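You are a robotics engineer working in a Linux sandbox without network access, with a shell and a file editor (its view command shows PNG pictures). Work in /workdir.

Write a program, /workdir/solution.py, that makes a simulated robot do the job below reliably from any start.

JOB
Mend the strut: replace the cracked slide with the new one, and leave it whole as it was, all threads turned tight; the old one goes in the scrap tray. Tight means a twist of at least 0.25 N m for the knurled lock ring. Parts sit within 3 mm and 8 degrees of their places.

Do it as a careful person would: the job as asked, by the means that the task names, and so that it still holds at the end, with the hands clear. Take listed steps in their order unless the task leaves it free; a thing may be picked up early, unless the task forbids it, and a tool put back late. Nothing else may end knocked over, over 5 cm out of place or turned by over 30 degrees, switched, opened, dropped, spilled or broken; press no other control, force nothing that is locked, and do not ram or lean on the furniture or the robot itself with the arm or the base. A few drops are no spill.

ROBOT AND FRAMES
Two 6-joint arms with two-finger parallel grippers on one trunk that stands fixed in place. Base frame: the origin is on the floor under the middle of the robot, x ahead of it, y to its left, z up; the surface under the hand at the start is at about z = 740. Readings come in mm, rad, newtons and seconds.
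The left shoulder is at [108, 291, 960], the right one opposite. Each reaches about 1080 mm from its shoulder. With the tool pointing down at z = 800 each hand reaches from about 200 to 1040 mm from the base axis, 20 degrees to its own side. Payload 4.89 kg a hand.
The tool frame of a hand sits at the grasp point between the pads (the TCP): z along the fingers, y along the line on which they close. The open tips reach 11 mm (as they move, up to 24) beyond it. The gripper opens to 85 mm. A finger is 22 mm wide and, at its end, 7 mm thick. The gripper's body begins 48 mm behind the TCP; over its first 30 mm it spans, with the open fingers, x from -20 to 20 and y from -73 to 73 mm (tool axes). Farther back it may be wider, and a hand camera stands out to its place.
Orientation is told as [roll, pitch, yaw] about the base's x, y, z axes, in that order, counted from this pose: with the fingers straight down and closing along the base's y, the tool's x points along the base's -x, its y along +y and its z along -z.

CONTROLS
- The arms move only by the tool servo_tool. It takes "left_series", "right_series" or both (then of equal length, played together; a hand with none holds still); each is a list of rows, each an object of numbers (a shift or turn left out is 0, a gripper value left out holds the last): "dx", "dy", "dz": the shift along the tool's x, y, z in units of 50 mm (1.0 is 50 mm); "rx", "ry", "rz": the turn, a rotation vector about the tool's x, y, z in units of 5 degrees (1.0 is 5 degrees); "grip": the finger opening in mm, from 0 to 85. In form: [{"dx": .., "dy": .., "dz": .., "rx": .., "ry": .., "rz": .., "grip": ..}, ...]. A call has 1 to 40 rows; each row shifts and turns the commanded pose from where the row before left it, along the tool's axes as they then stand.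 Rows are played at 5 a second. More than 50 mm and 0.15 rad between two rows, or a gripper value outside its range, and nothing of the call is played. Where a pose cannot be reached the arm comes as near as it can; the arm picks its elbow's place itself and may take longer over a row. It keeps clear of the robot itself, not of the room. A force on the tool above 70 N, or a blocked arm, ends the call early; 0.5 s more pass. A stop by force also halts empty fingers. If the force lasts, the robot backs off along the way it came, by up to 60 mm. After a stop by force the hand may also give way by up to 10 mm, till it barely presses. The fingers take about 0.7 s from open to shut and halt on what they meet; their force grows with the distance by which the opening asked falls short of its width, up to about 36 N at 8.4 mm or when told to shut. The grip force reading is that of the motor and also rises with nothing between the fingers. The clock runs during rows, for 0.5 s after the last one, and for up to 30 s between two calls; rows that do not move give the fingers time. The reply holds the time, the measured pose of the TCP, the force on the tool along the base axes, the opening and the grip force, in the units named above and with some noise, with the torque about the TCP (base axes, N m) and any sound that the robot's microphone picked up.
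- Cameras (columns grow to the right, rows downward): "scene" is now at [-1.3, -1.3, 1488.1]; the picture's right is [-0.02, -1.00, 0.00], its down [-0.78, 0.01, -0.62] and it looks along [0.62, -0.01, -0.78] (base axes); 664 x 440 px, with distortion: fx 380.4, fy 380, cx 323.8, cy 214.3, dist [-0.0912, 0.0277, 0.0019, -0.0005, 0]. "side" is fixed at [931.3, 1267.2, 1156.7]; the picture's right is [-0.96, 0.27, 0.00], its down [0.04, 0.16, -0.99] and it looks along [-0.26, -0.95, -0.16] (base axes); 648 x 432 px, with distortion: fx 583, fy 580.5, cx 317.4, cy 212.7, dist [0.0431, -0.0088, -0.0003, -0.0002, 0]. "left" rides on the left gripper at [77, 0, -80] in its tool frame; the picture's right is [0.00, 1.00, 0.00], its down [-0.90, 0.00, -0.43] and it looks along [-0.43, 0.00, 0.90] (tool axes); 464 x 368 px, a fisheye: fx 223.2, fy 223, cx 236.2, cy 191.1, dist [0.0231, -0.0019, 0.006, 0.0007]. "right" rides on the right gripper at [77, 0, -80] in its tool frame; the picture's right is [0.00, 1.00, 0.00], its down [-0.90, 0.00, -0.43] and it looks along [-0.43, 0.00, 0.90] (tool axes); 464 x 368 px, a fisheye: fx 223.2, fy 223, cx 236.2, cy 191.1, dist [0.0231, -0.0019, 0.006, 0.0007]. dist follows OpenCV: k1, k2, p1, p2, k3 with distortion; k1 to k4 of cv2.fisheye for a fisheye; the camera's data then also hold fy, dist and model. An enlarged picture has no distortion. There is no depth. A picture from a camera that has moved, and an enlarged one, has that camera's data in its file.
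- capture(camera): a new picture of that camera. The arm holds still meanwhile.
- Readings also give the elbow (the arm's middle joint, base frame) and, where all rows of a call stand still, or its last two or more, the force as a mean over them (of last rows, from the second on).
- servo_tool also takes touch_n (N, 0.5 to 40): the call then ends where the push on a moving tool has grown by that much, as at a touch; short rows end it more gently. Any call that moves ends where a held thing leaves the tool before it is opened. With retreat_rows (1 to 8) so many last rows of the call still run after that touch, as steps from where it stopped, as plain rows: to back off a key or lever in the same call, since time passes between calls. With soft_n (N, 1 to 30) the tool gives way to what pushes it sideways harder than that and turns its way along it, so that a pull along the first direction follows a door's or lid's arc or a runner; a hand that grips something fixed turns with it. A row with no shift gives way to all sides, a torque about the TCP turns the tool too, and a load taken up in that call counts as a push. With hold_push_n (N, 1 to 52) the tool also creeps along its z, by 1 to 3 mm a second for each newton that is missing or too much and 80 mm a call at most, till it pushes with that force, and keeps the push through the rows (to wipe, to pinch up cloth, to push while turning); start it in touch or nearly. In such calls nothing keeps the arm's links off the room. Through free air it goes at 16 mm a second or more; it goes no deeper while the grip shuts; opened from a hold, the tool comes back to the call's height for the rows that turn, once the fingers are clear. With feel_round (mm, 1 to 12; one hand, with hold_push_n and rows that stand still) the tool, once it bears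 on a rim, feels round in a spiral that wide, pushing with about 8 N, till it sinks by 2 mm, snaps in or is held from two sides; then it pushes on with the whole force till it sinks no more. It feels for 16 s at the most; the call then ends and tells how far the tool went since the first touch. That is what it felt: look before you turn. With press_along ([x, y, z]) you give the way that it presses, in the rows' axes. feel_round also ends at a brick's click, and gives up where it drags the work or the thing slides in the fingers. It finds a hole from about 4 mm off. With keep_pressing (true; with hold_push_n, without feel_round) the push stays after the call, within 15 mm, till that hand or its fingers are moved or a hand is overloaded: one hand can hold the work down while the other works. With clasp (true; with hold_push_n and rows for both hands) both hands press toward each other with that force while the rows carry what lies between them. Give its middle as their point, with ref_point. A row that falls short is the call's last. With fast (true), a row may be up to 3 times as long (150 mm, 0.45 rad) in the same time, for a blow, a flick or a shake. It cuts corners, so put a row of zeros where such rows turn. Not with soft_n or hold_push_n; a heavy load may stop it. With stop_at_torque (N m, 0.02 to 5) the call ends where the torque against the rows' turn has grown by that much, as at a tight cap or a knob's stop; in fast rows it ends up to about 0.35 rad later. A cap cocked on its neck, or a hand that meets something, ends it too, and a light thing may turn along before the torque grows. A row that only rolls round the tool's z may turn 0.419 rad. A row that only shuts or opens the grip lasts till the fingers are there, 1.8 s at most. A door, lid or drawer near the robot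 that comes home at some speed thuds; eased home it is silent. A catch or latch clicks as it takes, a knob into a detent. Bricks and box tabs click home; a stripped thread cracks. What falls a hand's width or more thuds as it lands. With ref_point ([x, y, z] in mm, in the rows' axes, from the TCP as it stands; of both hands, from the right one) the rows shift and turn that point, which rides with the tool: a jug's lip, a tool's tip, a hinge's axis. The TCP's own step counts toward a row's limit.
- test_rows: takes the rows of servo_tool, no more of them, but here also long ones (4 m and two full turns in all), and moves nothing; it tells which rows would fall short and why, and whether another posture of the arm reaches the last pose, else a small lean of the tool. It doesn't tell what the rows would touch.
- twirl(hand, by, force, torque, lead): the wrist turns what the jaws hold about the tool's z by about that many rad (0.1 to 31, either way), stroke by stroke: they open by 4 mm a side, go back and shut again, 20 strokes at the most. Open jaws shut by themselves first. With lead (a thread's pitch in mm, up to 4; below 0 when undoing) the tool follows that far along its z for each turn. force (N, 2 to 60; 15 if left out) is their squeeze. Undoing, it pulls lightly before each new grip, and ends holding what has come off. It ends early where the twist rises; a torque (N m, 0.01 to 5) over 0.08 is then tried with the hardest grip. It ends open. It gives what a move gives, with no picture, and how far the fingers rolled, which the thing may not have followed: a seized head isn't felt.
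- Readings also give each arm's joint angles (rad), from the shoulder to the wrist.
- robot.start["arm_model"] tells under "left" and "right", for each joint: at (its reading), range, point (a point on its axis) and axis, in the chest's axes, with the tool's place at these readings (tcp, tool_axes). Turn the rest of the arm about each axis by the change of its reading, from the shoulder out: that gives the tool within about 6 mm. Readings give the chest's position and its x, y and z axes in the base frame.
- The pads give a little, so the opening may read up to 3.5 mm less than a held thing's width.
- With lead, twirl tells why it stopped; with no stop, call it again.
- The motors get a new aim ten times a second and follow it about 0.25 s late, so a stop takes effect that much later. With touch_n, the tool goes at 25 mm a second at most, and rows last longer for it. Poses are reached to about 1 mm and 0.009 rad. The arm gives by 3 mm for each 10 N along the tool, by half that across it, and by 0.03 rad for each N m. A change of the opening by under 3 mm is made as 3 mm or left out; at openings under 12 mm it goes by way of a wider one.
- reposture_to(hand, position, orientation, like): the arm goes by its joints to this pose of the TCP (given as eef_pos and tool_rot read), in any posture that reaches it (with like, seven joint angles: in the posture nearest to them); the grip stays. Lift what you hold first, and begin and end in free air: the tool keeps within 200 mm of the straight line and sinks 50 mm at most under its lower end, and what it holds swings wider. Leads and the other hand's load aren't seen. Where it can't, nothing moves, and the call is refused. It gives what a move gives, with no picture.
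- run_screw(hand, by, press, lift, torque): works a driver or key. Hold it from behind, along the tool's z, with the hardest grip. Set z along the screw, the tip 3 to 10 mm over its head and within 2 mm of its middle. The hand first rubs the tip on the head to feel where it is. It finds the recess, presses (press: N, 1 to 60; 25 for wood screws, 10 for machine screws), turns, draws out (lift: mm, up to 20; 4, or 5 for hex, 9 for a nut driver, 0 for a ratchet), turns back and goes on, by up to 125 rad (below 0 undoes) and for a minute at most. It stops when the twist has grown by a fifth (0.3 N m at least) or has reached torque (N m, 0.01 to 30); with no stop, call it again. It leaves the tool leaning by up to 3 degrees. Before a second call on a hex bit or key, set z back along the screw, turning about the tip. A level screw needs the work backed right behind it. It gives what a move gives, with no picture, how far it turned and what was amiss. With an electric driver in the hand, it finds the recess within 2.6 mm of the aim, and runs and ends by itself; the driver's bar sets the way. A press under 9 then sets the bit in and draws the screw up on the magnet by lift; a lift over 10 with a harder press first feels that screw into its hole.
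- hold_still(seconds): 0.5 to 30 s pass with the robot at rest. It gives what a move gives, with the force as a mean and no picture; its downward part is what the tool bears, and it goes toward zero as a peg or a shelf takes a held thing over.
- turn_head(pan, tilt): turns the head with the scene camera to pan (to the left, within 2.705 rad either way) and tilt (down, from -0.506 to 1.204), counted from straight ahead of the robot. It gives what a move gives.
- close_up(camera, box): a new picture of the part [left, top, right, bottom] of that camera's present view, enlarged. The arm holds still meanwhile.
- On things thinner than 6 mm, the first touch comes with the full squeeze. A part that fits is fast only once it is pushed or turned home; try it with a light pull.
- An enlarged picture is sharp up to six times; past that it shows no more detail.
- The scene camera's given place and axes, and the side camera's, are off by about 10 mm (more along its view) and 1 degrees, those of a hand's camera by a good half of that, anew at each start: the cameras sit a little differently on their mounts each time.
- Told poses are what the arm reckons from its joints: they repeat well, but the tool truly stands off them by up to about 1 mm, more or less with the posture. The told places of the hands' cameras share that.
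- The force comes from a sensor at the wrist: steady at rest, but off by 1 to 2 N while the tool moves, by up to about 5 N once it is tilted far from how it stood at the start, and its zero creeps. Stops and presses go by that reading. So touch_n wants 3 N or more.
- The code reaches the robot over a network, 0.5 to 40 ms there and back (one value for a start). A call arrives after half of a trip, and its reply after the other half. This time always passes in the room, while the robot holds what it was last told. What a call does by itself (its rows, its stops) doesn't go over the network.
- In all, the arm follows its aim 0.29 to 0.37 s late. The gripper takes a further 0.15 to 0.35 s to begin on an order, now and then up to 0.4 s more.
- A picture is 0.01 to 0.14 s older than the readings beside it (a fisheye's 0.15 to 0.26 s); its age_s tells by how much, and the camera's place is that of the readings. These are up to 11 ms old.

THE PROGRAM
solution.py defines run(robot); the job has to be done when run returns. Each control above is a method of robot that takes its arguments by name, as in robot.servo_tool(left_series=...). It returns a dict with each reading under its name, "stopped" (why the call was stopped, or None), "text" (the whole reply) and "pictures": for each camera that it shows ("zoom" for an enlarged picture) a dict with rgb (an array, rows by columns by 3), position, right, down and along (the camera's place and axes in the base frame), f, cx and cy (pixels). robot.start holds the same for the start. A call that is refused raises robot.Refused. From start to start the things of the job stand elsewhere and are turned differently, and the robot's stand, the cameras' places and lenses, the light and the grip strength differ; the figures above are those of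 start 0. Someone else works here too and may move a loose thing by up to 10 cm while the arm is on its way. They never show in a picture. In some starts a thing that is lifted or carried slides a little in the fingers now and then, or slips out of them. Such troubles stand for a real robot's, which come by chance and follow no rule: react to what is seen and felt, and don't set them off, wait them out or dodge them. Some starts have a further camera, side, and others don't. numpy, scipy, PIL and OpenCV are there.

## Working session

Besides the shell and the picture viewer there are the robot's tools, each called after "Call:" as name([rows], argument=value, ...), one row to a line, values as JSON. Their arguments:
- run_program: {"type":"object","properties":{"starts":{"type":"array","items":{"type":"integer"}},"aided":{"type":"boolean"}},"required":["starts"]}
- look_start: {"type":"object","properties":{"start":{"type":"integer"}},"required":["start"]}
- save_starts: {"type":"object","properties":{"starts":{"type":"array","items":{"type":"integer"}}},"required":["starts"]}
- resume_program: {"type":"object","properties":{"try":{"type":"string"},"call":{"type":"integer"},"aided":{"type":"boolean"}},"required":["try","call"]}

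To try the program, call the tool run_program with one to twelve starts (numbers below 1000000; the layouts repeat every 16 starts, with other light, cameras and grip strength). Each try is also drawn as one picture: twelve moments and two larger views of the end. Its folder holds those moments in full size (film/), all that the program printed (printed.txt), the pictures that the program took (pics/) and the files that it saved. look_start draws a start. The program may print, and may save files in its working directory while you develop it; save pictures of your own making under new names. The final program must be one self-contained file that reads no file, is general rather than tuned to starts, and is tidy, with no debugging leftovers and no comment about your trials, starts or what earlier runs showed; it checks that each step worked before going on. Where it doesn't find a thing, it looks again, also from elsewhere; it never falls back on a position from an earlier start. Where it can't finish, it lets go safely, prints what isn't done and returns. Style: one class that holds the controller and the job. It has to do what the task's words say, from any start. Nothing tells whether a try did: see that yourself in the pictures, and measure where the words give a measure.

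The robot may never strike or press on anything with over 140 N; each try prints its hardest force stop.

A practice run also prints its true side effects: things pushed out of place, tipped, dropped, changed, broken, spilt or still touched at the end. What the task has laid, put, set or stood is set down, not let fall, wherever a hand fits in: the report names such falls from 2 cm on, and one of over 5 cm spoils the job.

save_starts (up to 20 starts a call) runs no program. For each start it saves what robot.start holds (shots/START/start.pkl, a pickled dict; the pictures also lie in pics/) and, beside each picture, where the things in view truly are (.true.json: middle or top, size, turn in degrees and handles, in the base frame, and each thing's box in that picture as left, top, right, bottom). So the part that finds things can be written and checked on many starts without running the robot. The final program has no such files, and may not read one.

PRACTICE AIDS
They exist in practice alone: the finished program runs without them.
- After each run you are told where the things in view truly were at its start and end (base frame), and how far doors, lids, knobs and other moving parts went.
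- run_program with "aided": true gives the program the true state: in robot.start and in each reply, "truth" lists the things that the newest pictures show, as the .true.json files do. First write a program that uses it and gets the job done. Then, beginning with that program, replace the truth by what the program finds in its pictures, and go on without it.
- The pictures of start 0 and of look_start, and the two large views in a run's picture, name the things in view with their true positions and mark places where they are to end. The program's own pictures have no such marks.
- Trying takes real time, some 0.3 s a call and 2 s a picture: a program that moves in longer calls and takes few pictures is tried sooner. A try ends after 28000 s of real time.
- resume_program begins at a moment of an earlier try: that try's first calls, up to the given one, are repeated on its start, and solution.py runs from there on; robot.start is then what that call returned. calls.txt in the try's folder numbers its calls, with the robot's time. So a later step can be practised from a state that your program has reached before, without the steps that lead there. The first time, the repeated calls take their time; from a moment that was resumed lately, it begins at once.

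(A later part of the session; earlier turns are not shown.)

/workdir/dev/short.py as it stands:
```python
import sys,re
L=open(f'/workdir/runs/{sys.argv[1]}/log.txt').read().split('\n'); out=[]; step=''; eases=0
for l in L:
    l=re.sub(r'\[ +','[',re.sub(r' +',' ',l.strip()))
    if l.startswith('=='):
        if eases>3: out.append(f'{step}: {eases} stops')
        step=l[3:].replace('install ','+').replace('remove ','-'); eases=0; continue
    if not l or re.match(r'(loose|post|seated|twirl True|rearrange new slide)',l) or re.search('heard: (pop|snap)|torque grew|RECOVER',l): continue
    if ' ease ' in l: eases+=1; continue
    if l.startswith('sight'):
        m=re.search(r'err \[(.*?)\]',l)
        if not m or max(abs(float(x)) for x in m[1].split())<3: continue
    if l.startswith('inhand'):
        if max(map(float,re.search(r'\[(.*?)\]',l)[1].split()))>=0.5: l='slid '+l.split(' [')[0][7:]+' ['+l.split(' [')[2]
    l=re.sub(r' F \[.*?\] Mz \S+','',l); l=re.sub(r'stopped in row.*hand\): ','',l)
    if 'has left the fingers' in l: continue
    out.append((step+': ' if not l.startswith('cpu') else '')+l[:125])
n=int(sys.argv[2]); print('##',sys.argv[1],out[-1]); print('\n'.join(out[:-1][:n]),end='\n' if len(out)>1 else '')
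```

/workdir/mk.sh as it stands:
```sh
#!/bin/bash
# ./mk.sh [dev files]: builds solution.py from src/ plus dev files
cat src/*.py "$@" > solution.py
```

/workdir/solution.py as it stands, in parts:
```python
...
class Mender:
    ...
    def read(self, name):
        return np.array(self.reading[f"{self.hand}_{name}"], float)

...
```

```bash
cd /workdir && sed -n 1,250p src/f_parts.py
```

```text
    # ------------------------------------------------------------ finding parts

    def middle(self, name):
        return apply(self.poses[name], PARTS[name].middle)

    def on_post(self, name):
        offset = apply(inv(self.strut), self.poses[name][:3, 3])
        return name not in ("tube", "pin") and norm(offset[:2]) < 4 and offset[2] > 45

    def on_strut(self, name):
        return name in self.poses and (self.on_post(name) or norm((self.poses[name] - self.seat(name))[:3, 3]) < 24)

    def match(self, name, views, guesses, shifts, anchor, axes, spread, slack=1.5):
        """The best (score, pose) of a part near the shifted guesses. spread counts along the axes, at the anchor."""
        body, others = SHAPES[name], self.things(name)
        colour = None if name == "tube" else PARTS[name].colour
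        if self.held not in (None, name):
            others.append((SHAPES[self.held], self.tool() @ self.hold))
        rough, fine = [], []
        for guess in guesses:
            scores = edge_scores(views, body, guess, others, shifts, slack, colour)
            rough.append((scores.max(), frame(shifts[scores.argmax()]) @ guess))
        for _, pose in sorted(rough, key=lambda item: -item[0])[:3]:
            pivot = (frame(yaw=yaw_of(pose)) if axes is None else axes).copy()
            pivot[:3, 3] = apply(pose, anchor)
            pose, _ = refine(views, body, pose, others, spread, pivot, slack)
            fine.append((edge_scores(views, body, pose, others, STILL, 0.4, colour)[0], pose))
        return best(fine)

    def match_on_post(self, name, views, pose, yaws, rises):
        """The best (score, pose) of a part on the post: so much higher than the pose, or right on its seat."""
        spread = np.array([0.3, 0.3, 2, 0.004, 0.004, 0 if name in ROUND else 0.1])
        guesses = [pose @ frame(yaw=yaw) for yaw in ([0] if name in ROUND else yaws)]
        score, pose = self.match(name, views, guesses, np.outer(rises, UP), (0, 0, 0), None, spread, 1)
        rise = (pose - self.seat(name))[2, 3]
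        if abs(rise) < 3.5:
            seated = self.match(name, views, [frame(-rise * UP) @ pose], STILL, (0, 0, 0), None, spread * [1, 1, 0.1, 1, 1, 1], 1)
            return best([seated, (score - 0.08, pose)])
        return score * (rise > 0), pose

    def match_seated(self, name, views):
        """The (score, pose) of the tube or the pin within the play that it has in its place."""
        guesses = [self.seat(name), self.seat(name) @ (SAG if name == "pin" else PERCH)]
        return self.match(name, views, guesses, STILL, (0, 0, 0), None, [0.6, 0.6, 0.4, 0.02, 0.005, 0.01], 1)

    def match_loose(self, name, views, pose, yaws, reach, tilt=0.015):
        middle = PARTS[name].middle
        guesses = [turned(pose, apply(pose, middle), UP, yaw) for yaw in ([0] if name in ROUND and pose[2, 2] > 0.9 else yaws)]
        shifts = plane_grid((0, 0, 0), reach, max(1.5, reach / 10)).reshape(-1, 3)
        spread = [3, 3, 40 * tilt, tilt, tilt, 0 if len(guesses) == 1 and name in ROUND else 0.1]
        score, pose = self.match(name, views, guesses, shifts, middle, None, spread, max(1.5, reach / 12))
        score *= 0.5 if lowest(SHAPES[name], pose) < self.strut[2, 3] - 3.5 else 1
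        if name == "new slide" and abs(pose[2, 2]) > 0.9:
            return score, which_way_up(views, pose, self.things(name, "stand", "tray"))
        raised = pose[2, 3] > self.strut[2, 3] + 40
        if name != "tube" or raised and score > SURE:
            return score, pose
        guesses = [pose @ frame(roll=roll) for roll in range(-90, 90, 8)]
        guesses = [guess if guess[2, 2] > 0 else guess @ frame(roll=180) for guess in guesses]
        shifts = box((-1.5, 0, 1.5), np.arange(-20, 20.5), range(-8, 21, 2) if raised else [0]) @ frame(yaw=yaw_of(pose))[:3, :3].T
        return best([(score - 0.05, pose), self.match(name, views, guesses, shifts, (20, 0, 0), None,
                                                      [2, 2, 0.5 + raised, 0.1, 0.005 + 0.05 * raised, 0.03], 0.8)])

    def sight(self, name, views):
        """Measures a part where it is thought to be. Returns whether it was there, up to the last picture."""
        pose, step = self.poses[name], 400 / PARTS[name].size
        if self.on_post(name):
            pose = frame(self.at(0, 0, 0) * [1, 1, 0] + UP * pose[2, 3], yaw_of(pose))
            score, pose = self.match_on_post(name, views, pose, np.arange(-4, 5) * step, np.arange(-6, 6.5))
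        else:
            score, pose = self.match_loose(name, views, pose, np.arange(-3, 4) * step, 12)
            if self.on_strut(name):
                score, pose = best([self.match_seated(name, views), (score - 0.06, pose)])
        last = edge_scores(views[-1:], SHAPES[name], pose, self.things(name), STILL, 0.4)[0]
        there = score > FOUND and last > 0.6 * score
        if there:
            self.poses[name] = pose
        return there

    def close_look(self, name):
        focus, size = close_range(name)
        return self.zoom(apply(self.poses[name], focus), size + 15)

    def close_views(self, point, size, turns=(0, -90, 90, 180)):
        """Two enlarged pictures of a place, from different sides."""
        views = []
        for turn in turns:
            view = self.look_at(point, 130 + 0.7 * size, self.heading() + turn, size) if len(views) < 2 else None
            views += [view] if view else []
        return views

    def hunt(self, name, near, views=()):
        """Finds a part, first in the views. One that looks the same when turned is taken to have turned the least."""
        before, match = self.poses.pop(name, self.seat(name)), (FOUND + 0.05, None)
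        for other in chain(self.search_mat(name, views, near, []), self.search(name, near)):
            match = best([match, other])
            if match[0] > SURE:
                break
        if match[1] is None:
            raise RuntimeError(f"the {name} can't be found")
        alike = [match[1] @ frame(yaw=yaw) for yaw in range(0, 360, SYMMETRY.get(name, 360))]
        self.poses[name] = max(alike, key=lambda pose: pose[:3, 0] @ before[:3, 0])

    def search(self, name, near):
        """Yields (score, pose) of what may be the part: round a place, on the strut, and all over the mat."""
        tried = []
        if norm((near - self.seat(name)[:3, 3])[:2]) < 60:
            yield from self.search_seat(name)
        for spots in ([near] * 2, [self.at(u, 30, 0) for u in (-200, -200, 100, 100, 400, 400)]):
            views = [self.look_at(np.r_[spot[:2], BENCH], 400, self.heading() - 90 * (k % 2)) for k, spot in enumerate(spots)]
            yield from self.search_mat(name, [view for view in views if view], near, tried)
        yield from self.search_seat(name)

    def search_seat(self, name):
        """Yields the best (score, pose) of the part in or over its place on the strut, if it can be there."""
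        seat, part = self.seat(name), PARTS[name]
        if all(self.on_strut(other) for other in self.below(name)):
            views = self.close_views(apply(seat, part.middle) + 10 * UP, part.size + 40)
            if name in LENGTHWISE:
                score, pose = best(self.match_loose(name, views, frame(rise * UP) @ seat, [0], 20, 0.05) for rise in (0, 8, 16))
                yield best([self.match_seated(name, views), (score - 0.06, pose)])
            else:
                yield self.match_on_post(name, views, seat, range(0, 360, 6), np.arange(-2, 30))

    def blobs(self, name, views, near):
        """Poses of the patches on the bench that no known thing accounts for and that may be the part, the likeliest first."""
        part, grid = PARTS[name], apply(self.strut, plane_grid((0, 0, 12), MAP, CELL))
        known = [(UPRIGHTS, self.strut), *self.things("stand", "tray")]
        board = within(SHAPES["stand"], self.strut, grid, 6)
        strange = seen_mean(1 - np.maximum(colour_at(views, "ground", grid, known), board * colour_at(views, "wood", grid, known)))
        colour, found = seen_mean(colour_at(views, part.colour, grid, known)), []
        for doubt, mask in enumerate([strange > 0.6, strange > 0.3, colour > 0.5]):
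            for rim in patches(mask * self.bench):
                (col, row), sides, angle = cv2.minAreaRect(rim)
                if CELL * min(sides) > 7 and 0.22 < CELL * max(sides) / part.size < 1.15:
                    pose = frame(grid[round(row), round(col)] - 12 * UP, self.heading() - angle + 90 * (sides[0] > sides[1]))
                    share = colour[cv2.fillPoly(np.zeros_like(self.bench), [rim], 1) > 0].mean()
                    found.append((min(share, 0.3) - doubt / 10 - norm((pose[:3, 3] - near)[:2]) / 1000, pose))
        return [pose for _, pose in sorted(found, key=lambda item: -item[0])]

    def bars(self, views, centre, reach, cell, yaws, ends):
        """Poses of the pale bars on the bench that may be the tube with its ends so high, the likeliest first."""
        known, found = self.things("stand", "tray"), []
        for low, high in ends:
            lean = frame(UP * (low + high) / 2, pitch=np.degrees(np.arcsin((high - low) / 200)))
            pattern = [(colour, apply(lean, [*spots.mean(0), 0])[2], spots * [lean[0, 0], 1]) for colour, spots in BAR]
            far = reach if high == 12 else min(reach, 120)
            found += [(score, pose @ lean) for score, pose in
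                      sweep(views, pattern, np.r_[centre[:2], BENCH], far, yaws, cell, 1 + far // 100, known)
                      if self.on_map(self.bench, apply(pose, box((-80, 80), [0], [0])))]
        return [pose for score, pose in sorted(found, key=lambda item: -item[0]) if score > 0.45]

    def search_mat(self, name, views, near, tried):
        """Takes a close look at up to four untried spots in the views, and yields the (score, pose) of the part at each."""
        if not views:
            return
        spots = (self.bars(views, self.at(110, 0, 0), 450, 4, range(0, 360, 3), [(12, 12), (12, 68), (80, 80)])
                 if name == "tube" else self.blobs(name, views, near))
        for spot in islice((spot for spot in spots if all(norm(spot[:3, 3] - other) > 20 for other in tried)), 4):
            tried.append(spot[:3, 3])
            yield self.match_bar(spot) if name == "tube" else self.match_lying(name, spot)

    def match_bar(self, spot):
        """The best (score, pose) of the tube near the spot, from pictures far enough apart to tell how high its ends are."""
        turns = sorted((90, -90), key=lambda turn: (inv(self.strut) @ spot @ frame(yaw=turn))[1, 0])
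        looks = (self.look_at(spot[:3, 3], 300, yaw_of(spot) + turn, 300, pitch) for turn in turns for pitch in (-25, 20))
        views, matches = list(islice(filter(None, looks), 2)), [(0, None)]
        yaws = (yaw_of(spot) + np.add.outer((0, 180), np.arange(-10, 11, 2))).ravel()
        for ends in ([(12, 12)], [*product((12, 24), range(24, 90, 10))], [*product((40, 54, 68, 90), (68, 80, 90))]):
            for bar in self.bars(views, spot[:3, 3], 44, 2, yaws, ends)[:1] if views else ():
                matches += [self.match_tube(views, bar @ frame(yaw=yaw) @ frame((-94, 0, 0)), 21) for yaw in (0, 180)]
        return best(matches)

    def match_tube(self, views, pose, reach):
        """The best (score, pose) of the tube within that reach of the pose, however it has rolled."""
        level = frame(yaw=yaw_of(pose))[:3, :3].T
        guesses = [turned(pose, apply(pose, (94, 0, 0)), UP, yaw) for yaw in (-3, -1.5, 0, 1.5, 3)]
        shifts = box(np.arange(-reach, reach + 1, 1.5), np.arange(-9, 10, 1.5), (-4, 0, 4)) @ level
        score, pose = self.match("tube", views, guesses, shifts, (94, 0, 0), None, [3, 3, 2, 0.04, 0.04, 0.1])
        guesses = [pose @ frame(roll=roll) for roll in range(-90, 90, 8)]
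        guesses = [guess if guess[2, 2] > 0 else guess @ frame(roll=180) for guess in guesses]
        shifts = box((-3, -1.5, 0, 1.5, 3), np.arange(-6, 6.5), (-2, 0, 2)) @ level
        return best([(score - 0.05, pose), self.match("tube", views, guesses, shifts, (20, 0, 0), None, [2, 2, 1, 0.1, 0.02, 0.03], 0.8)])

    def match_lying(self, name, spot):
        """The best (score, pose) of a part that lies near the spot in any way."""
        part, spot = PARTS[name], frame(self.floor_at(spot[:3, 3]) * UP) @ spot
        views, yaws = self.close_views(spot[:3, 3] + 15 * UP, part.size + 50), np.arange(0, 180, 600 / part.size)
        matches = [self.match_loose(name, views, spot @ frame(yaw=yaw) @ resting(name, rest), yaws, 21, 0.04)
                   for rest in part.rests for yaw in (0, 180)]
        return max(matches, key=lambda match: match[0] + 0.04 * match[1][2, 2])

    def floor_at(self, point):
        """How high above the mat a thing rests there."""
        return max(SHAPES[name].solids[0].corners[:, 2].max() * within(SHAPES[name], self.poses[name], point)
                   for name in ("stand", "tray") if name in self.poses)

    def below(self, name):
        """The parts that have to be on the strut before this one."""
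        slide = "old slide" if self.on_strut("old slide") else "new slide"
        return [] if "slide" in name else [slide, *STACK[1:STACK.index(name)]]

    def look_in_hand(self):
        """Measures how the part sits between the fingers. Returns the picture."""
        name, tool = self.held, self.tool()
        pose, anchor = tool @ self.hold, apply(inv(self.hold), (0, 0, 15))
        focus, size = close_range(name)
        views = [self.zoom(apply(pose, focus), size)]
        axes, rolls, spread = tool.copy(), [0], np.array([0.6, 0.4, 0.4, 0.004, 0.008, 0.006])
        if name in LENGTHWISE:
            along = pose[:3, LENGTHWISE[name]]
            axes[:3, :3] = Rotation.align_vectors([along, tool[:3, 1]], np.eye(3)[:2])[0].as_matrix()
            anchor = anchor * np.eye(3)[LENGTHWISE[name]]
            rolls, spread[3:5] = range(-18, 19, 6), (0.06, 0.02)
        pinched = apply(pose, anchor)
        guesses = [turned(pose, pinched, axes[:3, 0], roll) for roll in rolls]
        kept, pose = self.match(name, views, guesses, STILL, anchor, axes, spread, 1)
        guesses = [turned(pose, pinched, tool[:3, 1], pitch) for pitch in range(-30, 31, 5)]
        shifts = box(np.arange(-18, 19, 1.5), [0], np.arange(-27, 22, 1.5)) @ tool[:3, :3].T
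        slid, other = self.match(name, views, guesses, shifts, anchor, axes, np.maximum(spread, [3, 0, 3, 0, 0.1, 0]))
        if max(kept, slid) < FOUND:
            raise RuntimeError(f"the {name} is not seen where it should be in the hand")
        hold = inv(tool) @ (other if slid > kept + (0.04 if name == "tube" else 0.07) else pose)
        if name == "pin":
            hold = hold @ frame(pitch=np.degrees(untwist(inv(hold) @ self.hold)[4]))
        elif name != "tube":
            hold[1, 3] -= apply(hold, anchor)[1]
        self.hold = hold
        return views

    # ------------------------------------------------------------ taking and setting down

    def approachable(self, name, tool, width):
        return (lowest(gripper(round(width)), tool) > self.strut[2, 3] + 0.3
                and all(self.clear(frame(rise * UP) @ tool, width + GAPE, 0.5, [name]) for rise in (0, 20, 40, HOVER)))

    def ranked(self, options, *poses):
        """The grasps that come from above at all these poses, those that suit them best first."""
        def cost(item):
            k, grasp = item
            return (k / len(options) + sum(np.hypot(lean / 40, slant / 10) for lean, slant in tilts[k])
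                    + max(tilts[k][-1][0] - LEAN, 0) / 40 + sum(grasp is other for other in self.blocked))

        tilts = [[(angle_between(tool[:3, 2], -UP), abs(angle_between(tool[:3, 1], UP) - 90))
                  for tool in (pose @ grasp.pose for pose in poses)] for grasp in options]
        usable = [(k, grasp) for k, grasp in enumerate(options) if all(lean < LEAN + 27 for lean, _ in tilts[k])]
        return [grasp for _, grasp in sorted(usable, key=cost)]

    def grasp_for(self, name, *poses):
```

```bash
cd /workdir && sed -n 251,490p src/f_parts.py
```

```text
        """A grasp for fitting the part that suits it at all these poses; or None."""
        for grasp in self.ranked(PARTS[name].fitting, poses[-1]):
            if all(self.approachable(name, pose @ grasp.pose, grasp.width) for pose in poses):
                return grasp
        return None

    def fitting_poses(self, name):
        """The poses that decide in which grasp a part can be fitted."""
        before = [entry(self.seat("new slide"), -8, 0, skew) for skew in (SKEW, -SKEW) if name == "tube"]
        return [*before, self.seat(name)]

    def free_spots(self, name, rest):
        """Yields poses on the bare mat from which the part and all others can be taken again, the handiest first."""
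        lying, spot = resting(name, rest), np.r_[PARTS[name].spot, 0]
        obstacles = [(body, pose, 16) for body, pose in self.things(name)]
        for other in set(MENDED) & set(self.poses) - {name}:
            grasp = None if self.on_strut(other) else self.grasp_for(other, self.poses[other], *self.fitting_poses(other))
            if grasp:
                obstacles.append((gripper(round(grasp.width + GAPE)), self.poses[other] @ grasp.pose, 8))
        options = product(plane_grid(spot, 440, 20).reshape(-1, 3), around(45))
        for place, yaw in sorted(options, key=lambda o: norm(o[0] - spot) + abs(o[1]) / 2.5 + 2 * max(o[0][1] - 160, 0)):
            pose = self.strut @ frame(place, yaw) @ lying
            points = dots(SHAPES[name], pose, 60)
            if (self.on_map(self.room, points) >= 20 and all(gap(points, body, where) > margin for body, where, margin in obstacles)
                    and (rest != PARTS[name].rests[0] or self.grasp_for(name, pose))):
                yield pose

    def take(self, name, grasp):
        """Takes the part and lifts it clear. Returns False if a last look shows that the grasp won't do."""
        part, planned = PARTS[name], self.poses[name]
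        hover = frame(HOVER * UP) @ planned @ grasp.pose
        self.grip(min(grasp.width + GAPE, 85))
        self.travel(self.beside(hover))
        views = [self.close_look(name)]
        self.travel(hover)
        views.append(self.close_look(name))
        if not self.sight(name, views):
            self.hunt(name, apply(planned, part.middle))
        change = untwist(inv(planned) @ self.poses[name])
        tool = self.poses[name] @ grasp.pose
        if norm(change[:3]) > 8 or norm(change[3:]) > 0.45:
            return False
        if not self.approachable(name, tool, grasp.width):
            self.blocked.append(grasp)
            return False
        self.force_zero = self.read("ft_force")
        self.go(frame(35 * UP) @ tool, 15, rest=0)
        if self.ease(tool, 6, 5) > 2:
            self.blocked.append(grasp)
            raise RuntimeError(f"something is in the way at the {name}")
        self.play([])
        self.hold = inv(self.tool()) @ self.poses[name]
        self.grip(0)
        if not -4 < self.width() - grasp.width < 2.5:
            raise RuntimeError(f"the fingers have missed the {name}")
        self.held, self.held_width = name, self.width()
        self.hold[1, 3] -= (self.hold @ grasp.pose)[1, 3]
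        if self.on_strut(name):
            self.draw_off(name)
        else:
            self.shift(40 * UP, 10, rest=1)
        self.check_grip()
        return True

    def beside(self, tool):
        options = [frame(rise * UP) @ tool @ frame((0, y, 0)) for rise in (15, 60) for y in (-60, 60)]
        return next((pose for pose in options if self.clear(pose, self.width(), 12)), tool)

    def stage(self, tool):
        """Where a part that the hand holds over the post gets down to the mat by the shortest way; or None."""
        height = lowest(SHAPES[self.held], tool @ self.hold) - self.strut[2, 3]
        for reach, bearing in product((65, 85, 105), BEARINGS) if height > 120 else ():
            aside = (self.strut @ frame(yaw=bearing))[:3, 0] * reach
            column = [frame(aside - drop * UP) @ tool for drop in np.linspace(height - 42, 0, 8)]
            if all(self.clear(pose, self.width(), 7, load=(SHAPES[self.held], self.hold)) for pose in column):
                return column[0]
        return None

    def bring(self, pose):
        """Carries the held part to a pose, keeping it low, and measures how it sits in the hand. Returns that picture."""
        goal = pose @ inv(self.hold)
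        stages = [self.stage(self.aim), self.stage(goal)] if norm((goal - self.aim)[:2, 3]) > 80 else []
        for stop in [*[stage for stage in stages if stage is not None], goal]:
            self.travel(stop)
            self.check_grip()
        views = self.look_in_hand()
        self.force_zero = self.read("ft_force")
        return views

    def lower(self, pose, force=3):
        """Lowers the held part till it rests. Returns how far above the pose that is."""
        tool = pose @ inv(self.hold)
        if self.ease(frame(6 * UP) @ tool, 2 * force, 5) < 2:
            self.ease(frame(-4 * UP) @ tool, force, 1)
        return self.tool()[2, 3] - tool[2, 3]

    def release(self):
        """Lets go of the part and draws back. The tube first comes to rest between the barely opened fingers."""
        if self.held:
            self.poses[self.held] = self.tool() @ self.hold
        name, self.held, width = self.held, None, self.width()
        if name == "tube":
            self.play([], grip=width + 4, rest=5)
        self.grip(min(width + GAPE, 85))
        self.shift(HOVER * UP, 15)

    def set_down(self, goals):
        """Sets the held part down at the first of the poses that suits the hand and proves to be free."""
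        name, taken = self.held, []

        def tool_for(goal):
            tool = placing(name, goal, self.hold, self.width())
            return tool if self.approachable(name, tool, self.width()) else None

        for goal in goals:
            if len(taken) == 4:
                break
            for slack in (3, 8):
                if any(norm((goal - other)[:3, 3]) < 50 for other in taken) or tool_for(goal) is None:
                    break
                self.bring(frame(35 * UP) @ tool_for(goal) @ self.hold)
                tool = tool_for(goal)
                if tool is not None:
                    self.go(frame(30 * UP) @ tool, 10, rest=1)
                    if self.lower(tool @ self.hold) < slack:
                        self.release()
                        if name != "tube":
                            self.poses[name] = goal
                        return
                    self.go(frame(40 * UP) @ tool, 10)
            else:
                taken.append(goal)
        raise RuntimeError(f"there is no place to set the {name} down")

    def park(self):
        self.set_down(self.free_spots(self.held, PARTS[self.held].rests[0]))

    def stroke(self, name, tips, by, opening=0):
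        """Draws the fingertips along from the first of the poses with room: pinching the part, or shut and pressing on it.

        Returns False if there is no room for that.
        """
        swept = np.vstack([dots(SHAPES[name], frame(by * share + 2 * UP) @ self.poses[name]) for share in (0.5, 1)])
        if any(gap(swept, *thing) < 0 for thing in self.things(name)):
            return False
        for tool in (tip @ DOWN @ frame((0, 0, -finger_reach(opening))) for tip in tips):
            if all(self.clear(frame(shift) @ tool, opening, 1.5, [name]) for shift in (0 * UP, 30 * UP, by / 2, by)):
                self.grip(opening)
                self.travel(frame(20 * UP) @ tool)
                self.force_zero = self.read("ft_force")
                if opening:
                    self.ease(tool, 3, 1.5)
                    self.grip(0)
                    self.shift(by, 1.2)
                    self.grip(opening)
                else:
                    press = {"hold_push_n": 6, "press_along": (-tool[2, :3]).tolist()}
                    self.ease(frame(-8 * UP) @ tool, 3, 1.5)
                    self.play([], rest=3, **press)
                    self.shift(by, 1.2, **press)
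                self.shift(30 * UP, 3)
                self.grip(50)
                return True
        return False

    def roll_tube(self, way):
        """Rolls the tube a little to its left (1) or right (-1). Returns False if there is no room."""
        pose = self.poses["tube"]
        across = frame(yaw=yaw_of(pose))[:3, 1] * 13 * way
        tips = [frame(apply(pose, (x, 0, 0)) + radius * UP - across / 3, yaw_of(pose) + yaw)
                for x, radius in ((70, 11), (33, 13.8), (110, 11)) for yaw in (90, -90, 0, 180)]
        if not self.stroke("tube", tips, across):
            return False
        self.poses["tube"] = frame(across / 2) @ pose @ frame(roll=-30 * way)
        self.review(["tube"])
        return True

    def drag(self, name):
        """Draws a standing part by its bore or its fork to where the fingers get at it, or at least nearer.

        Returns False if it can't.
        """
        pose = self.poses[name]
        top = apply(pose, SHAPES[name].solids[0].corners[:, 2].max() * UP)
        outward = np.degrees(np.arctan2(*(top - self.shoulder())[1::-1]))
        leans = [frame(yaw=outward + yaw, pitch=-lean) for lean in range(24, 55, 3) for yaw in around(5) if abs(yaw) <= 60]
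        bore = [frame(top) @ lean @ frame((-3, 0, 0)) for lean in leans]
        fork = [frame(apply(pose, (36, 0, 20))) @ lean for lean in leans
                if "slide" in name and angle_between(lean[:3, 1], -pose[:3, 1]) < 38]
        ways = [frame(yaw=outward + turn)[:3, 0] * -far for far in (60, 25) for turn in (0, 25, -25, 50, -50, 75, -75)]
        for by in sorted(ways, key=lambda by: not any(self.loose_grasps(name, frame(by) @ pose))):
            if self.stroke(name, fork, by, 54) or self.stroke(name, bore, by):
                self.poses[name] = frame(by) @ pose
                self.review([name])
                return True
        return False

    def loose_grasps(self, name, pose, *later):
        """Yields the grasps in which the fingers get at a part, those that also suit the later poses first."""
        for grasp in self.ranked(PARTS[name].loose, pose, *later):
            tool = pose @ grasp.pose
            if (self.approachable(name, tool, grasp.width)
                    and gap(dots(SHAPES[name], pose), gripper(round(grasp.width + GAPE)), tool) > 2):
                yield grasp

    def move(self, name, rests=()):
        """Takes a part in any grasp and sets it down on a free spot: in these rests, or else the right way up or nearly.

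        Returns False if the fingers can't get at it.
        """
        part, pose = PARTS[name], self.poses[name]
        present = np.argmax([resting(name, rest)[2, :3] @ pose[2, :3] for rest in part.rests])
        for rest in rests or part.rests[:present + 1]:
            spots = list(islice(self.free_spots(name, rest), 80))
            for grasp in self.loose_grasps(name, pose, *[resting(name, rest)] * (name != "tube")):
                if any(self.approachable(name, placing(name, spot, inv(grasp.pose), grasp.width), grasp.width) for spot in spots):
                    if self.take(name, grasp):
                        self.set_down(spots)
                    return True
        return False

    def rearrange(self, name):
        """Does something about a part that lies awkwardly: rolls it, moves it or a neighbour, or drags it."""
        pose = self.poses[name]
        rolls = name == "tube" and self.middle(name)[2] < self.strut[2, 3] + 17
        if rolls and abs(pose[2, 1]) > 0.4 and self.roll_tube(np.sign(pose[2, 1] * pose[2, 2])) or self.move(name):
            return
        if rolls and (self.roll_tube(1) or self.roll_tube(-1)):
            return
        gaps = {other: gap(dots(SHAPES[name], pose), SHAPES[other], self.poses[other])
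                for other in PARTS if other in self.poses and other != name and not self.on_strut(other)}
        if any(self.move(other) for other in sorted(gaps, key=gaps.get) if gaps[other] < 30):
            return
        if name in (*LENGTHWISE, "cap") or self.on_strut(name) or abs(pose[2, 2]) < 0.9 or not self.drag(name):
            self.review([name])
            raise RuntimeError(f"the {name} lies where the fingers can't take it")
```

```bash
cd /workdir && cat src/g_job.py src/h_run.py
```

```text
    # ------------------------------------------------------------ the ring's thread

    def stroke_range(self):
        """The yaws between which the hand can turn over the post, the clockwise end first."""
        def free(yaw):
            return self.clear(self.over_ring(yaw), 50, 2, ["ring", "collar"])

        yaws = np.degrees(np.arctan2(*(self.at(0, 0, 0) - self.shoulder())[1::-1])) + np.arange(-130, 131, 10)
        runs = [list(run) for usable, run in groupby(yaws, free) if usable]
        longest = max(runs, key=len, default=[])
        if len(longest) < 4:
            raise RuntimeError("the hand has no room to turn the ring")
        return longest[0], longest[-1]

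    def over_ring(self, yaw, rise=0):
        return frame(self.at(0, 0, 147 + rise), yaw) @ DOWN

    def regrip_ring(self, yaw, rise=0):
        """Lets go of the ring and takes it again at that yaw."""
        self.held = None
        self.grip(50)
        self.spin(self.over_ring(yaw, rise), 0.4)
        self.force_zero = self.read("ft_force")
        self.grip(0)
        if abs(self.width() - 38) > 4:
            raise RuntimeError("the fingers have missed the ring")

    def unscrew(self):
        """Turns the ring until it comes off its thread at a light pull."""
        low, high = self.stroke_range()
        rise, lead = self.poses["ring"][2, 3] - self.seat("ring")[2, 3], PITCH * (high - low) / 360
        rise = rise * (rise > 2)
        for _ in range(int(8 * 360 / (high - low))):
            self.regrip_ring(low)
            gain = min(lead, max(THREAD - rise, 0))
            self.spin(self.over_ring(high, gain), 0.3)
            rise += gain
            if gain < lead:
                if self.ease(self.eased_off(self.over_ring(high, gain + 10), UP), 11, 1.5) < 4:
                    self.held, self.held_width, self.threaded = "ring", self.width(), False
                    self.hold = inv(self.over_ring(0, gain)) @ frame(self.at(*SEATS["ring"]) + rise * UP)
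                    self.feed(14 * UP, (12, 20), 5, 3)
                    self.spin(self.over_ring(np.clip(self.heading(), low, high), gain + 24), 0.3)
                    self.poses["ring"] = self.tool() @ self.hold
                    return
                self.go(self.over_ring(high, gain))
        raise RuntimeError("the ring does not come off its thread")

    def tighten(self):
        """Runs the ring down its thread and turns it tight."""
        low, high = self.stroke_range()
        rise, lead = self.poses["ring"][2, 3] - self.seat("ring")[2, 3], PITCH * (high - low) / 360
        self.grip(50)
        self.travel(self.over_ring(high, HOVER))
        self.go(self.over_ring(high, rise), 10)
        self.threaded = True
        for stroke in range(int(8 * 360 / (high - low))):
            self.regrip_ring(high, rise)
            rise = max(rise - lead, 0)
            self.go(self.over_ring(high, rise - 0.5), rest=0)
            if self.spin(self.over_ring(low, rise - 0.5), 0.25 if rise > 1.5 else 0.12, stop_at_torque=0.12):
                if self.twist_home((low + high) / 2 + 7 * (stroke % 4)):
                    self.release()
                    self.poses["ring"] = self.seat("ring")
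                    self.fast.add("ring")
                    return
        raise RuntimeError("the ring does not get tight")

    def twist_home(self, yaw):
        """Turns the ring on with the hardest grip. Returns whether the twist rose to what makes it tight."""
        self.regrip_ring(yaw)
        self.reading = self.robot.twirl(hand=self.hand, by=0.6, force=60, torque=TIGHT, lead=PITCH)
        self.use(self.hand)
        return "rose to the torque" in str(self.reading["stopped"])

    def upside_down(self):
        """Whether the ring has slid past its thread without being turned; it takes the thread one way up only."""
        return not self.threaded and self.on_strut("ring") and (self.poses["ring"] - self.seat("ring"))[2, 3] < THREAD / 2

    def turn_over(self):
        """Lays the ring on its rim, so that it goes back on the post the other way up."""
        if not self.move("ring", PARTS["ring"].rests[1:]):
            raise RuntimeError("there is no room to turn the ring over")
        if not self.on_strut("ring"):
            self.poses["ring"] = turned(self.poses["ring"], self.middle("ring"), UP, 180)

    # ------------------------------------------------------------ taking apart

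    def draw_off(self, name):
        """Draws the held part clear of the strut."""
        self.fast.discard(name)
        self.doubted.discard(name)
        if name == "ring" and self.poses[name][2, 3] < self.seat(name)[2, 3] + THREAD + 3 and not self.upside_down():
            self.unscrew()
        if name == "cap":
            self.shift(12 * UP, 2, rest=1)
        clear = {"pin": (0, 32, 0), "tube": (0, 0, 40)}.get(name, (0, 0, POST_TOP + 18 - SEATS[name][2]))
        by = apply(self.seat(name), clear) - (self.tool() @ self.hold)[:3, 3]
        way = self.strut[:3, 1] if name == "pin" else UP
        if by @ way > 3 and not self.feed(way * (by @ way), (12, 20, 30, 40), 5, 3):
            raise RuntimeError(f"the {name} is stuck")
        self.check_grip()

    def fetch(self, name, *goals):
        """Takes the part from wherever it is, in a grasp that also suits the goals."""
        if name not in self.poses:
            self.hunt(name, self.at(0, 0, 0))
        for _ in range(12):
            grasp = self.grasp_for(name, self.poses[name], *goals) if self.poses[name][2, 2] > 0.9 else None
            if grasp is None:
                self.rearrange(name)
            elif self.take(name, grasp):
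                return
        raise RuntimeError(f"the {name} can't be brought into a good grasp")

    def remove(self, name):
        if self.on_strut(name) or name not in self.poses or norm(self.middle(name)[:2] - self.at(60, 0, 0)[:2]) < 60:
            self.fetch(name)
            self.park()

    def sight_tray(self):
        """Measures the tray from above; where it isn't seen, looks along the whole mat."""
        spots = [self.poses["tray"][:3, 3]] if "tray" in self.poses else []
        for spot in [*spots, *[self.at(u, 30, 0) for u in (-250, 100, 400)]]:
            view = self.look_at(spot, 330, self.heading() - 90) or self.look_at(spot, 330, self.heading())
            if view and self.find_furniture("tray", [view]):
                return
        raise RuntimeError("the scrap tray can't be found")

    def in_tray(self, name):
        return {name, "tray"} <= set(self.poses) and all(abs(apply(inv(self.poses["tray"]), self.middle(name))) < [60, 45, 32])

    def scrap(self, name):
        """Sets the old slide down in the scrap tray."""
        self.sight_tray()
        if not self.in_tray(name):
            self.fetch(name)
            lying = resting(name, PARTS[name].rests[0])
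            self.set_down([frame(apply(self.poses["tray"], (x, 0, 4)), self.heading() + yaw) @ lying
                           for x in (0, -15, 15) for yaw in around(30)])
            self.sight_tray()
            self.review([name])
        if not self.in_tray(name):
            raise RuntimeError("the old slide is not in the tray")

    # ------------------------------------------------------------ putting together

    def require_clear(self, name, pose):
        if not self.approachable(name, pose @ inv(self.hold), self.width()):
            raise RuntimeError(f"the {name} has slid too far in the fingers")

    def slip_on(self, name):
        """Slips the held part over the post and down to its seat."""
        seat = frame(UP * UNFAST.get(name, 0)) @ self.seat(name)
        over = frame(UP * (self.at(0, 0, POST_TOP) - seat[:3, 3])[2]) @ seat
        for _ in range(3):
            self.bring(frame(20 * UP) @ over)
            self.require_clear(name, seat)
            self.go(frame(5 * UP) @ over @ inv(self.hold), 5, rest=1)
            if self.feed(-15 * UP, (7, 7) if name == "new slide" else (8, 13, 18), 1.5, 3):
                home = (seat @ inv(self.hold))[2, 3]
                if self.feed(UP * min(home + 6 - self.aim[2, 3], -1), (6, 8, 8, 10), 5, 3):
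                    self.feed(UP * (home - 4 - self.aim[2, 3]), (3, 5, 8), 1, 6)
                    return self.release()
            self.poses[name] = over @ frame((0, 0, 10))
            self.draw_off(name)
        raise RuntimeError(f"the {name} does not go down the post")

    def press_cap(self):
        """Presses on the cap with the shut fingertips, ever harder till it snaps home."""
        top = self.seat("cap") @ frame((0, 0, 54 + finger_reach(0)))
        tools = [top @ frame(yaw=yaw) @ DOWN for yaw in around(30)]
        tool = next((tool for tool in tools if self.clear(tool, 0, 2, ["cap"])), tools[0])
        self.travel(frame(30 * UP) @ tool)
        self.grip(0)
        self.force_zero = self.read("ft_force")
        self.ease(tool, 4, 2)
        for force in (15, 22, 30, 40, 51):
            if "cap" not in self.fast and self.tool()[2, 3] > tool[2, 3] - 6:
                self.play([], rest=5, hold_push_n=force)
        self.shift(UP * (tool[2, 3] + 40 - self.aim[2, 3]), 5)
        self.grip(44)

    def sight_fork(self, views, play):
        """The slide's pose as it shows in the same picture as the part that has to go into its fork."""
        pose = frame(self.at(*SEATS["new slide"]), yaw_of(self.poses["new slide"]) if play else self.heading())
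        pose[:2, 3] = self.poses["new slide"][:2, 3]
        guesses = [pose @ frame(yaw=yaw) for yaw in range(-play, play + 1, 2)]
        score, seen = self.match("new slide", views, guesses, plane_grid((0, 0, 0), 1, 1).reshape(-1, 3), (0, 0, 0), None,
                                 [0.3, 0.5, 0.2, 0.002, 0.002, 0.02 if play else 0.002], 0.7)
        self.poses["new slide"] = seen if score > FOUND else pose
        return self.poses["new slide"]

    def hook_tongue(self, error):
        """Brings a corner of the tongue into the slot and against one cheek, so that the slide swings along with it."""
        fork = self.poses["new slide"]
        side = -1 if (inv(self.strut) @ fork)[1, 0] > 0.05 else 1
        views = self.bring(entry(fork, -8, -5 * side, SKEW * side))
        self.require_clear("tube", self.seat("tube"))
        fork = self.sight_fork(views, 12)
        outside, inside = (entry(fork, depth, side * (0.6 * depth + error), SKEW * side) @ inv(self.hold) for depth in (-4, 2.5))
        self.go(outside, 2)
        if self.ease(inside, 4, 0.7) < 2:
            self.poses["new slide"] = fork = fork @ frame(yaw=side * (4 + 1.3 * error))
            self.go(entry(fork, 4) @ inv(self.hold), 2, turn=0.03, rest=1)
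            if self.ease(entry(fork, 26) @ inv(self.hold), 4, 1.5) < 4:
                return True
        self.go(entry(fork, -8) @ inv(self.hold), 3, turn=0.05, rest=1)
        return False

    def lay_tube(self):
        """Slides the tube's tongue into the fork from its open end, and then lowers the tube into the cradle."""
        for error in (0, 0, 1, -1, 0, 2, -2):
            if self.hook_tongue(error):
                seat = frame(self.poses["new slide"][:3, 3], self.heading()) @ frame((30, 0, 16))
                short = seat @ frame((-2.2, 0, 0))
                self.go(frame(14 * UP) @ short @ inv(self.hold), 1, turn=0.015, rest=1)
                self.poses["new slide"] = seat @ frame((-30, 0, -16))
                height = self.lower(short)
                if height < 8:
                    self.go(short @ frame((1.6, 0, height + 0.5)) @ inv(self.hold), 1, rest=1)
                    return self.release()
                self.shift(30 * UP, 4, rest=1)
        raise RuntimeError("the tube does not go into the fork")

    def push_pin(self):
        """Pushes the pin through the fork and the tongue, up to its flange."""
        for u, z, yaw in ((0, 0, 0), (0, 0, 0), (0, 0.9, -1.5), (0, -0.9, 1.5), (0.9, 0, -1.5), (-0.9, 0, 1.5)):
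            views = self.bring(self.seat("pin") @ frame((0, 32, 0)))
            self.require_clear("pin", self.seat("pin"))
            fork = inv(self.strut) @ self.sight_fork(views, 0)
            hole = self.strut @ frame(fork[:3, 3] * [1, 0, 1] + [30 + u, 0, 16 + z], yaw)
            goal, way = hole @ frame((0, -1.6, 0)) @ inv(self.hold), -hole[:3, 1]
            self.go(frame(-29 * way) @ goal, 3)
            if self.feed(29 * way, (7, 10, 10, 10), 1.5, 3):
                return self.release()
            self.go(frame(-34 * way) @ goal, 4, rest=1)
        self.doubted.add("tube")
        raise RuntimeError("the pin does not go through its holes")

    def inspect(self, name):
        """Looks at a part that has just been let go, and at both ends of the tube."""
        views, beside = [self.close_look(name)], self.beside(self.aim)
        if name == "tube":
            views += filter(None, [self.look_at(self.at(215, 0, 68), 180, self.heading() - 90, 90, 15)])
        self.travel(beside)
        views.append(self.close_look(name))
        if not self.sight(name, views):
            self.hunt(name, self.middle(name))

    def sits_right(self, name, rise=0):
        if name not in self.poses or name in self.doubted:
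            return False
        offset = inv(self.seat(name)) @ self.poses[name]
        axis = {"pin": 1, "spacer": 2, "ring": 2}.get(name, 0)
        turn = angle_between(offset[:3, axis], np.eye(3)[axis])
        turn = min(turn, 180 - turn) if name == "cap" else turn
        return norm(offset[:3, 3] - rise * UP) < 2.6 and turn < {"pin": 6, "tube": 2}.get(name, 4)

    def install(self, name):
        """Puts the part in its place on the strut, makes it fast and checks that it sits right."""
        rises = [0] if name in self.fast else np.arange(UNFAST.get(name, 0) + 1)
        if not any(self.sits_right(name, rise) for rise in rises):
            self.fetch(name, *self.fitting_poses(name))
            if name == "tube":
                self.lay_tube()
            elif name == "pin":
                self.push_pin()
            else:
                self.slip_on(name)
            self.inspect(name)
        if name == "ring" and self.upside_down():
            return self.turn_over()
        if name in UNFAST and name not in self.fast and any(self.sits_right(name, rise) for rise in rises):
            if name == "ring":
                self.tighten()
            else:
                self.press_cap()
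            self.inspect(name)
        if not self.done(name):
            raise RuntimeError(f"the {name} does not sit right")

    def done(self, name):
        if name == "old slide":
            return self.in_tray(name)
        return self.sits_right(name) and (name in self.fast or name not in UNFAST)

    # ------------------------------------------------------------ the job

    def recover(self):
        """After a step has failed: leaves the hand empty and above the work, and finds what it held."""
        name, self.held = self.held, None
        self.play([], grip=0 if name else None)
        if name and self.width() > self.held_width - 5:
            self.held, self.poses[name] = name, self.tool() @ self.hold
            if self.on_strut(name):
                self.draw_off(name)
            return self.park()
        place = self.tool()[:3, 3]
        self.grip(min(max(self.width() + GAPE, 40), 85))
        self.shift(np.clip(self.at(0, 0, 230)[2] - place[2], 0, HOVER) * UP, 15)
        if name:
            self.hunt(name, place)

    def next_step(self):
        """The next (action, part), by how things are known to stand; None once all is done."""
        wrong = self.left_undone()
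        if not wrong:
            return None
        name = wrong[0]
        if name == "old slide" and name in self.poses and not self.on_strut(name):
            return self.scrap, name
        over = STACK[1:] if "slide" in name else STACK[STACK.index(name) + 1:]
        over = [other for other in over if self.on_strut(other)]
        if over:
            return self.remove, over[-1]
        return self.scrap if name == "old slide" else self.install, name

    def attempt(self, action, name):
        """Does a step, and recovers from what goes wrong in it."""
        for step in (lambda: action(name), self.recover, self.recover, self.let_go):
            try:
                return step()
            except (RuntimeError, self.robot.Refused) as trouble:
                print(f"{name}: {trouble}")
        raise RuntimeError(f"no way to go on with the {name}")

    def review(self, names):
        """Measures once more the parts that later steps may have shifted."""
        for name in names:
            if not self.sight(name, self.close_views(self.middle(name), PARTS[name].size + 20)):
                self.hunt(name, self.middle(name))

    def work(self):
        self.find_strut()
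        views = self.survey()
        self.hunt("new slide", self.at(300, 0, 0), views)
        self.mend()

    def mend(self):
        """Works step by step until all is done, and still is so at a last look."""
        tries = Counter()
        while step := self.next_step():
            tries[step] += 1
            if tries[step] > 8:
                raise RuntimeError(f"too many tries with the {step[1]}")
            self.attempt(*step)
            if not self.next_step():
                self.review(("collar", "pin", "old slide"))

    def let_go(self):
        """Puts down by feel what the hand may still hold, on a free spot if it gets there, and lifts the hand clear."""
        name = self.held
        if name:
            spots = islice(self.free_spots(name, PARTS[name].rests[0]), 20)
            routes = (self.route(frame(45 * UP) @ placing(name, spot, self.hold, self.width())) for spot in spots)
            poses = next(filter(None, routes), [])
            self.held = None
            self.poses.pop(name, None)
            self.play(poses)
            self.force_zero = self.read("ft_force")
            self.ease(frame(UP * (BENCH - self.aim[2, 3])) @ self.aim, 4, 2)
        self.release()

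    def left_undone(self):
        return [name for name in ["old slide", *MENDED] if self.strut is None or not self.done(name)]


def run(robot):
    mender = Mender(robot)
    try:
        mender.work()
        print("The strut is mended, and the old slide is in the scrap tray.")
    except Exception as trouble:
        print(f"Stopped: {trouble}. Not in place: {', '.join(mender.left_undone())}.")
        mender.let_go()
```

```bash
cd /workdir && cat dev/dev.py dev/x3.py dev/x7.py dev/s.sh && ls runs | tail -40 && free -g && nproc
```

```text
# ================= dev helpers
import pickle, time, builtins, traceback
LOG=None
ZERO=np.zeros((368,464,3),np.uint8)
def print(*a,**k): builtins.print(*a,**k,file=LOG,flush=True)
np.set_printoptions(precision=2,suppress=True,linewidth=200)
TN={'old slide':'cracked slide','new slide':'new slide','tube':'brace tube','pin':'brace pin','spacer':'spacer sleeve','collar':'strap collar','ring':'knurled lock ring','cap':'eye cap','tray':'scrap tray','leaflet':'strut leaflet'}
def ypr(T): return Rotation.from_matrix(T[:3,:3]).as_euler('xyz',degrees=True)[::-1].round(1)
class Dev(Mender):
    def __init__(s,robot):
        super().__init__(robot); s.views=[]; s.T={}; s.tag=''; s.note(robot.start)
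        for f in ('capture','close_up'):
            def wrap(g):
                def h(**k):
                    r=g(**k); s.note(r); return r
                return h
            try: setattr(robot,f,wrap(getattr(robot,f)))
            except Exception as e: print('nowrap',e)
    def note(s,r):
        for t in r.get('truth',[]) or []:
            if 'centre' in t: s.T[t['name']]=t
    def view(s,picture):
        v=super().view(picture)
        with open('views.pkl','ab') as f: pickle.dump(dict(picture,tool=s.tool(),width=s.width(),tag=s.tag,mount=s.mount,gain=s.gain,poses=dict(s.poses),held=s.held,hold=s.hold,truth=dict(s.T),strut=s.strut),f)
        return v
    def truth(s,*names):
        for n in names:
            t=s.T.get(TN[n])
            if t: print('   T',n,apply(inv(s.strut),t['centre']).round(1),round((t['yaw']-s.heading())%360-180,1),t['tilt'])
    def rel(s,T):
        t=inv(s.strut)@T; return f'{t[:3,3].round(1)} {ypr(t)}'
    def log(s,tag):
        r=s.reading
        extra=[l for l in r['text'].split('\n') if not l.startswith(('t:','left','right','chest','head','truth','stops so'))]
        print(f"{r['t']:.1f} {tag}: p",s.rel(s.tool()@DOWN) if s.strut is not None else '','F',((s.strut[:3,:3].T if s.strut is not None else np.eye(3))@s.read('ft_force')).round(1),'Mz',s.read('ft_torque')[2],'w',s.width(),' | '.join(x[:70] for x in extra))
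    def save(s): pass
    def match(s,*a):
        r=super().match(*a); s.M=(getattr(s,'M',[])+[r[0]])[-2:]; return r
    def look_in_hand(s):
        h=s.hold
        try: return super().look_in_hand()
        finally:
            d=untwist(inv(frame((0,0,15)))@s.hold@inv(h)@frame((0,0,15))); d[3:]*=57.3
            if max(s.M)<0.5 or norm(d[:3])>3 or norm(d[3:])>4: print(f'    inhand {s.held}',np.round(s.M,2),d.round(1))
    def sight(s,n,v):
        r=super().sight(n,v)
        if not r: print('    NOT THERE',n)
        elif n in s.poses and s.T.get(TN[n]): print('    sight',n,s.rel(s.poses[n]),s.err(n,s.poses[n]))
        return r
    def hunt(s,n,*a):
        super().hunt(n,*a); print('    HUNT',n,s.rel(s.poses[n]),s.err(n,s.poses[n]))
    def rearrange(s,n):
        print('    rearrange',n); return super().rearrange(n)
    def stroke(s,n,*a):
        r=super().stroke(n,*a)
        if r: print('    STROKE',n)
        return r
    def match_on_post(s,n,*a):
        r=super().match_on_post(n,*a); print(f'    post {n} {r[0]:.2f} {s.rel(r[1])}',s.err(n,r[1])); return r
    def match_loose(s,n,*a):
        r=super().match_loose(n,*a); print(f'    loose {n} {r[0]:.2f} {s.rel(r[1])}',s.err(n,r[1])); return r
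    def err(s,n,P):
        t=s.T.get(TN[n]); c={'tube':(94,0,0),'pin':(0,10.7,0),'collar':(-10.3,0,7),'cap':(0,0,27),'old slide':(13.7,0,15),'new slide':(13.7,0,15)}.get(n,PARTS[n].middle)
        if not t: return ''
        return f"err {(s.strut[:3,:3].T@(apply(P,c)-t['centre'])).round(1)} {(yaw_of(P)-t['yaw'])%360-180:.0f} tilt {t['tilt']}"
    def recover(s):
        s.log('  RECOVER held %s'%s.held); return super().recover()
    def ease(s,goal,force,step):
        r=super().ease(goal,force,step)
        if r>1.5: s.log(f'  ease f{force} short {r:.1f}')
        return r
    def attempt(s,step,name):
        print(f"== {s.reading['t']:.0f}s {step.__name__} {name}"); s.tag=step.__name__+' '+name
        s.states.append(dict(t=s.reading['t'],step=s.tag,hand=s.hand,strut=s.strut,mount=s.mount,gain=s.gain,lens=dict(s.lens,rgb=ZERO),poses=dict(s.poses),room=s.room.astype(np.uint8),bench=s.bench,aim=s.aim,fast=set(s.fast),threaded=s.threaded)); pickle.dump(s.states,open('states.pkl','wb'))
        try: return super().attempt(step,name)
        finally: s.save()
    states=[]
    def restore(s,blob):
        import zlib,base64
        d=pickle.loads(zlib.decompress(base64.b64decode(blob))); d.pop('t'); d.pop('step'); s.__dict__.update(d)
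        if s.room.shape[0]==201:
            r=np.zeros((449,449),np.uint8); r[24:425,24:425]=cv2.resize(s.room,(401,401)); s.room=r
            rim=max(cv2.findContours((r>0).astype(np.uint8),cv2.RETR_EXTERNAL,cv2.CHAIN_APPROX_SIMPLE)[0],key=cv2.contourArea)
            s.bench=cv2.erode(cv2.fillConvexPoly(np.zeros_like(r),cv2.convexHull(rim),1),np.ones((9,9)))
    def play(s,*a,**k):
        try: r=super().play(*a,**k)
        except RuntimeError: s.log('  play LOST '); raise
        t=s.reading['text']
        if 'heard' in t or 'leant' in t or (r and ('touch_n' not in k or 'changed by as much' not in r)): s.log('  play '+str(r)[:110])
        return r

def guarded(m,f):
    global LOG; LOG=open('log.txt','w'); t0=time.process_time()
    try: f()
    except Exception as e: print(traceback.format_exc()); builtins.print('FAILED',repr(e)[:100])
    m.save(); import resource; print('cpu',round(time.process_time()-t0),'t',m.reading['t'],'rss',resource.getrusage(0).ru_maxrss//1024)
def _ms(s,n,*a):
    r=Mender.match_seated(s,n,*a); print(f'    seated {n} {r[0]:.2f} {s.rel(r[1])}',s.err(n,r[1])); return r
Dev.match_seated=_ms
def _th(s,*a):
    r=Mender.twist_home(s,*a); print('    twirl',r,s.reading['stopped']); return r
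Dev.twist_home=_th
def _hk(s,*a):
    r=Mender.hook_tongue(s,*a)
    if not r: print('    HOOK MISS')
    return r
Dev.hook_tongue=_hk
def run(robot):
    m=Dev(robot); guarded(m,m.work)
def run(robot):
    m=Dev(robot)
    def f():
        m.find_strut(); m.survey(); m.tag='x'
        m.poses['new slide']=frame(m.T['new slide']['centre'],m.T['new slide']['yaw']+180)@frame((-13.7,0,-15))
        while (step:=m.next_step())[1]!='tube': m.attempt(*step)
        fork=m.seat('old slide'); S=m.seat('tube')
        D=[S@frame((0,0,40)),entry(fork,-8,-5,20),S@frame((0,14,40)),entry(fork,-8,5,-20),S@frame((0,30,40)),entry(fork,-8),S@frame((0,52,40)),entry(fork,-4,0,10),S@frame((10,25,45),12),S@frame((5,7,40),3),S@frame((20,-15,45),-10)]
        D=[D[5],D[9],D[0],D[7],entry(fork,-12,3,-6),S@frame((12,-6,40),4),D[3],S@frame((8,10,40),-3),D[2],S@frame((10,-8,30),-2)]
        k0=ORDER[min(ORDER,key=lambda p:norm(np.array(p)-m.T['new slide']['centre'][:2]))] if ORDER else k0
        for k in range(k0,k0+5):
            for _ in range(3):
                try: m.tag='get'; m.fetch('tube',*m.fitting_poses('tube')); break
                except RuntimeError as e: print('  ! fetch',e); m.recover()
            else: return
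            if m.reading['t']>1000: return
            m.bring(D[k%len(D)]); m.tag=f'drop{k%len(D)}'
            m.play([],grip=m.width()+12,rest=5); m.play([],grip=0,rest=5); m.T.pop('brace tube',None); robot.capture(camera='scene')
            t=m.T.get('brace tube'); print(f"DROP {k%len(D)} at {m.reading['t']:.0f} ->",t and (apply(inv(m.strut),t['centre']).round(),round((t['yaw']-m.heading())%360-180),t['tilt']))
            m.recover()
    guarded(m,f)
ORDER={(750,-274):6,(1057,-206):0,(993,499):0,(1014,-188):1,(886,484):4,(943,-52):8}

def _mt(s,v,p,r):
    a=Mender.match_tube(s,v,p,r); b=Mender.match_loose(s,'tube',v,p,np.arange(-3,4,1.5),15,0.04)
    print(f'    bar {s.rel(p)} tube {a[0]:.2f} {s.rel(a[1])}',s.err('tube',a[1]),f'LOOSE {b[0]:.2f}',s.err('tube',b[1])); return a
Dev.match_tube=_mt
#!/bin/bash
# short logs: only what is out of the ordinary
cd /workdir; for r in "$@"; do python3 dev/short.py $r ${N:-12}; done
043_start46
044_start40
045_start40
046_start17
047_start17
048_start47
048_start48
048_start49
048_start50
048_start51
048_start52
048_start53
048_start54
048_start55
048_start56
049_start50
049_start57
049_start58
049_start59
049_start60
049_start61
049_start62
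049_start63
049_start64
049_start65
050_start63
051_start50
051_start57
051_start58
051_start59
051_start60
051_start61
051_start62
051_start65
052_start57
052_start58
052_start59
052_start61
052_start62
052_start65
               total        used        free      shared  buff/cache   available
Mem:               3           0           3           0           0           3
Swap:              0           0           0
2
```

```bash
cd /workdir && ./mk.sh dev/dev.py dev/x7.py && python3 -c "import ast;ast.parse(open('solution.py').read())"
```

```text
(no output)
```

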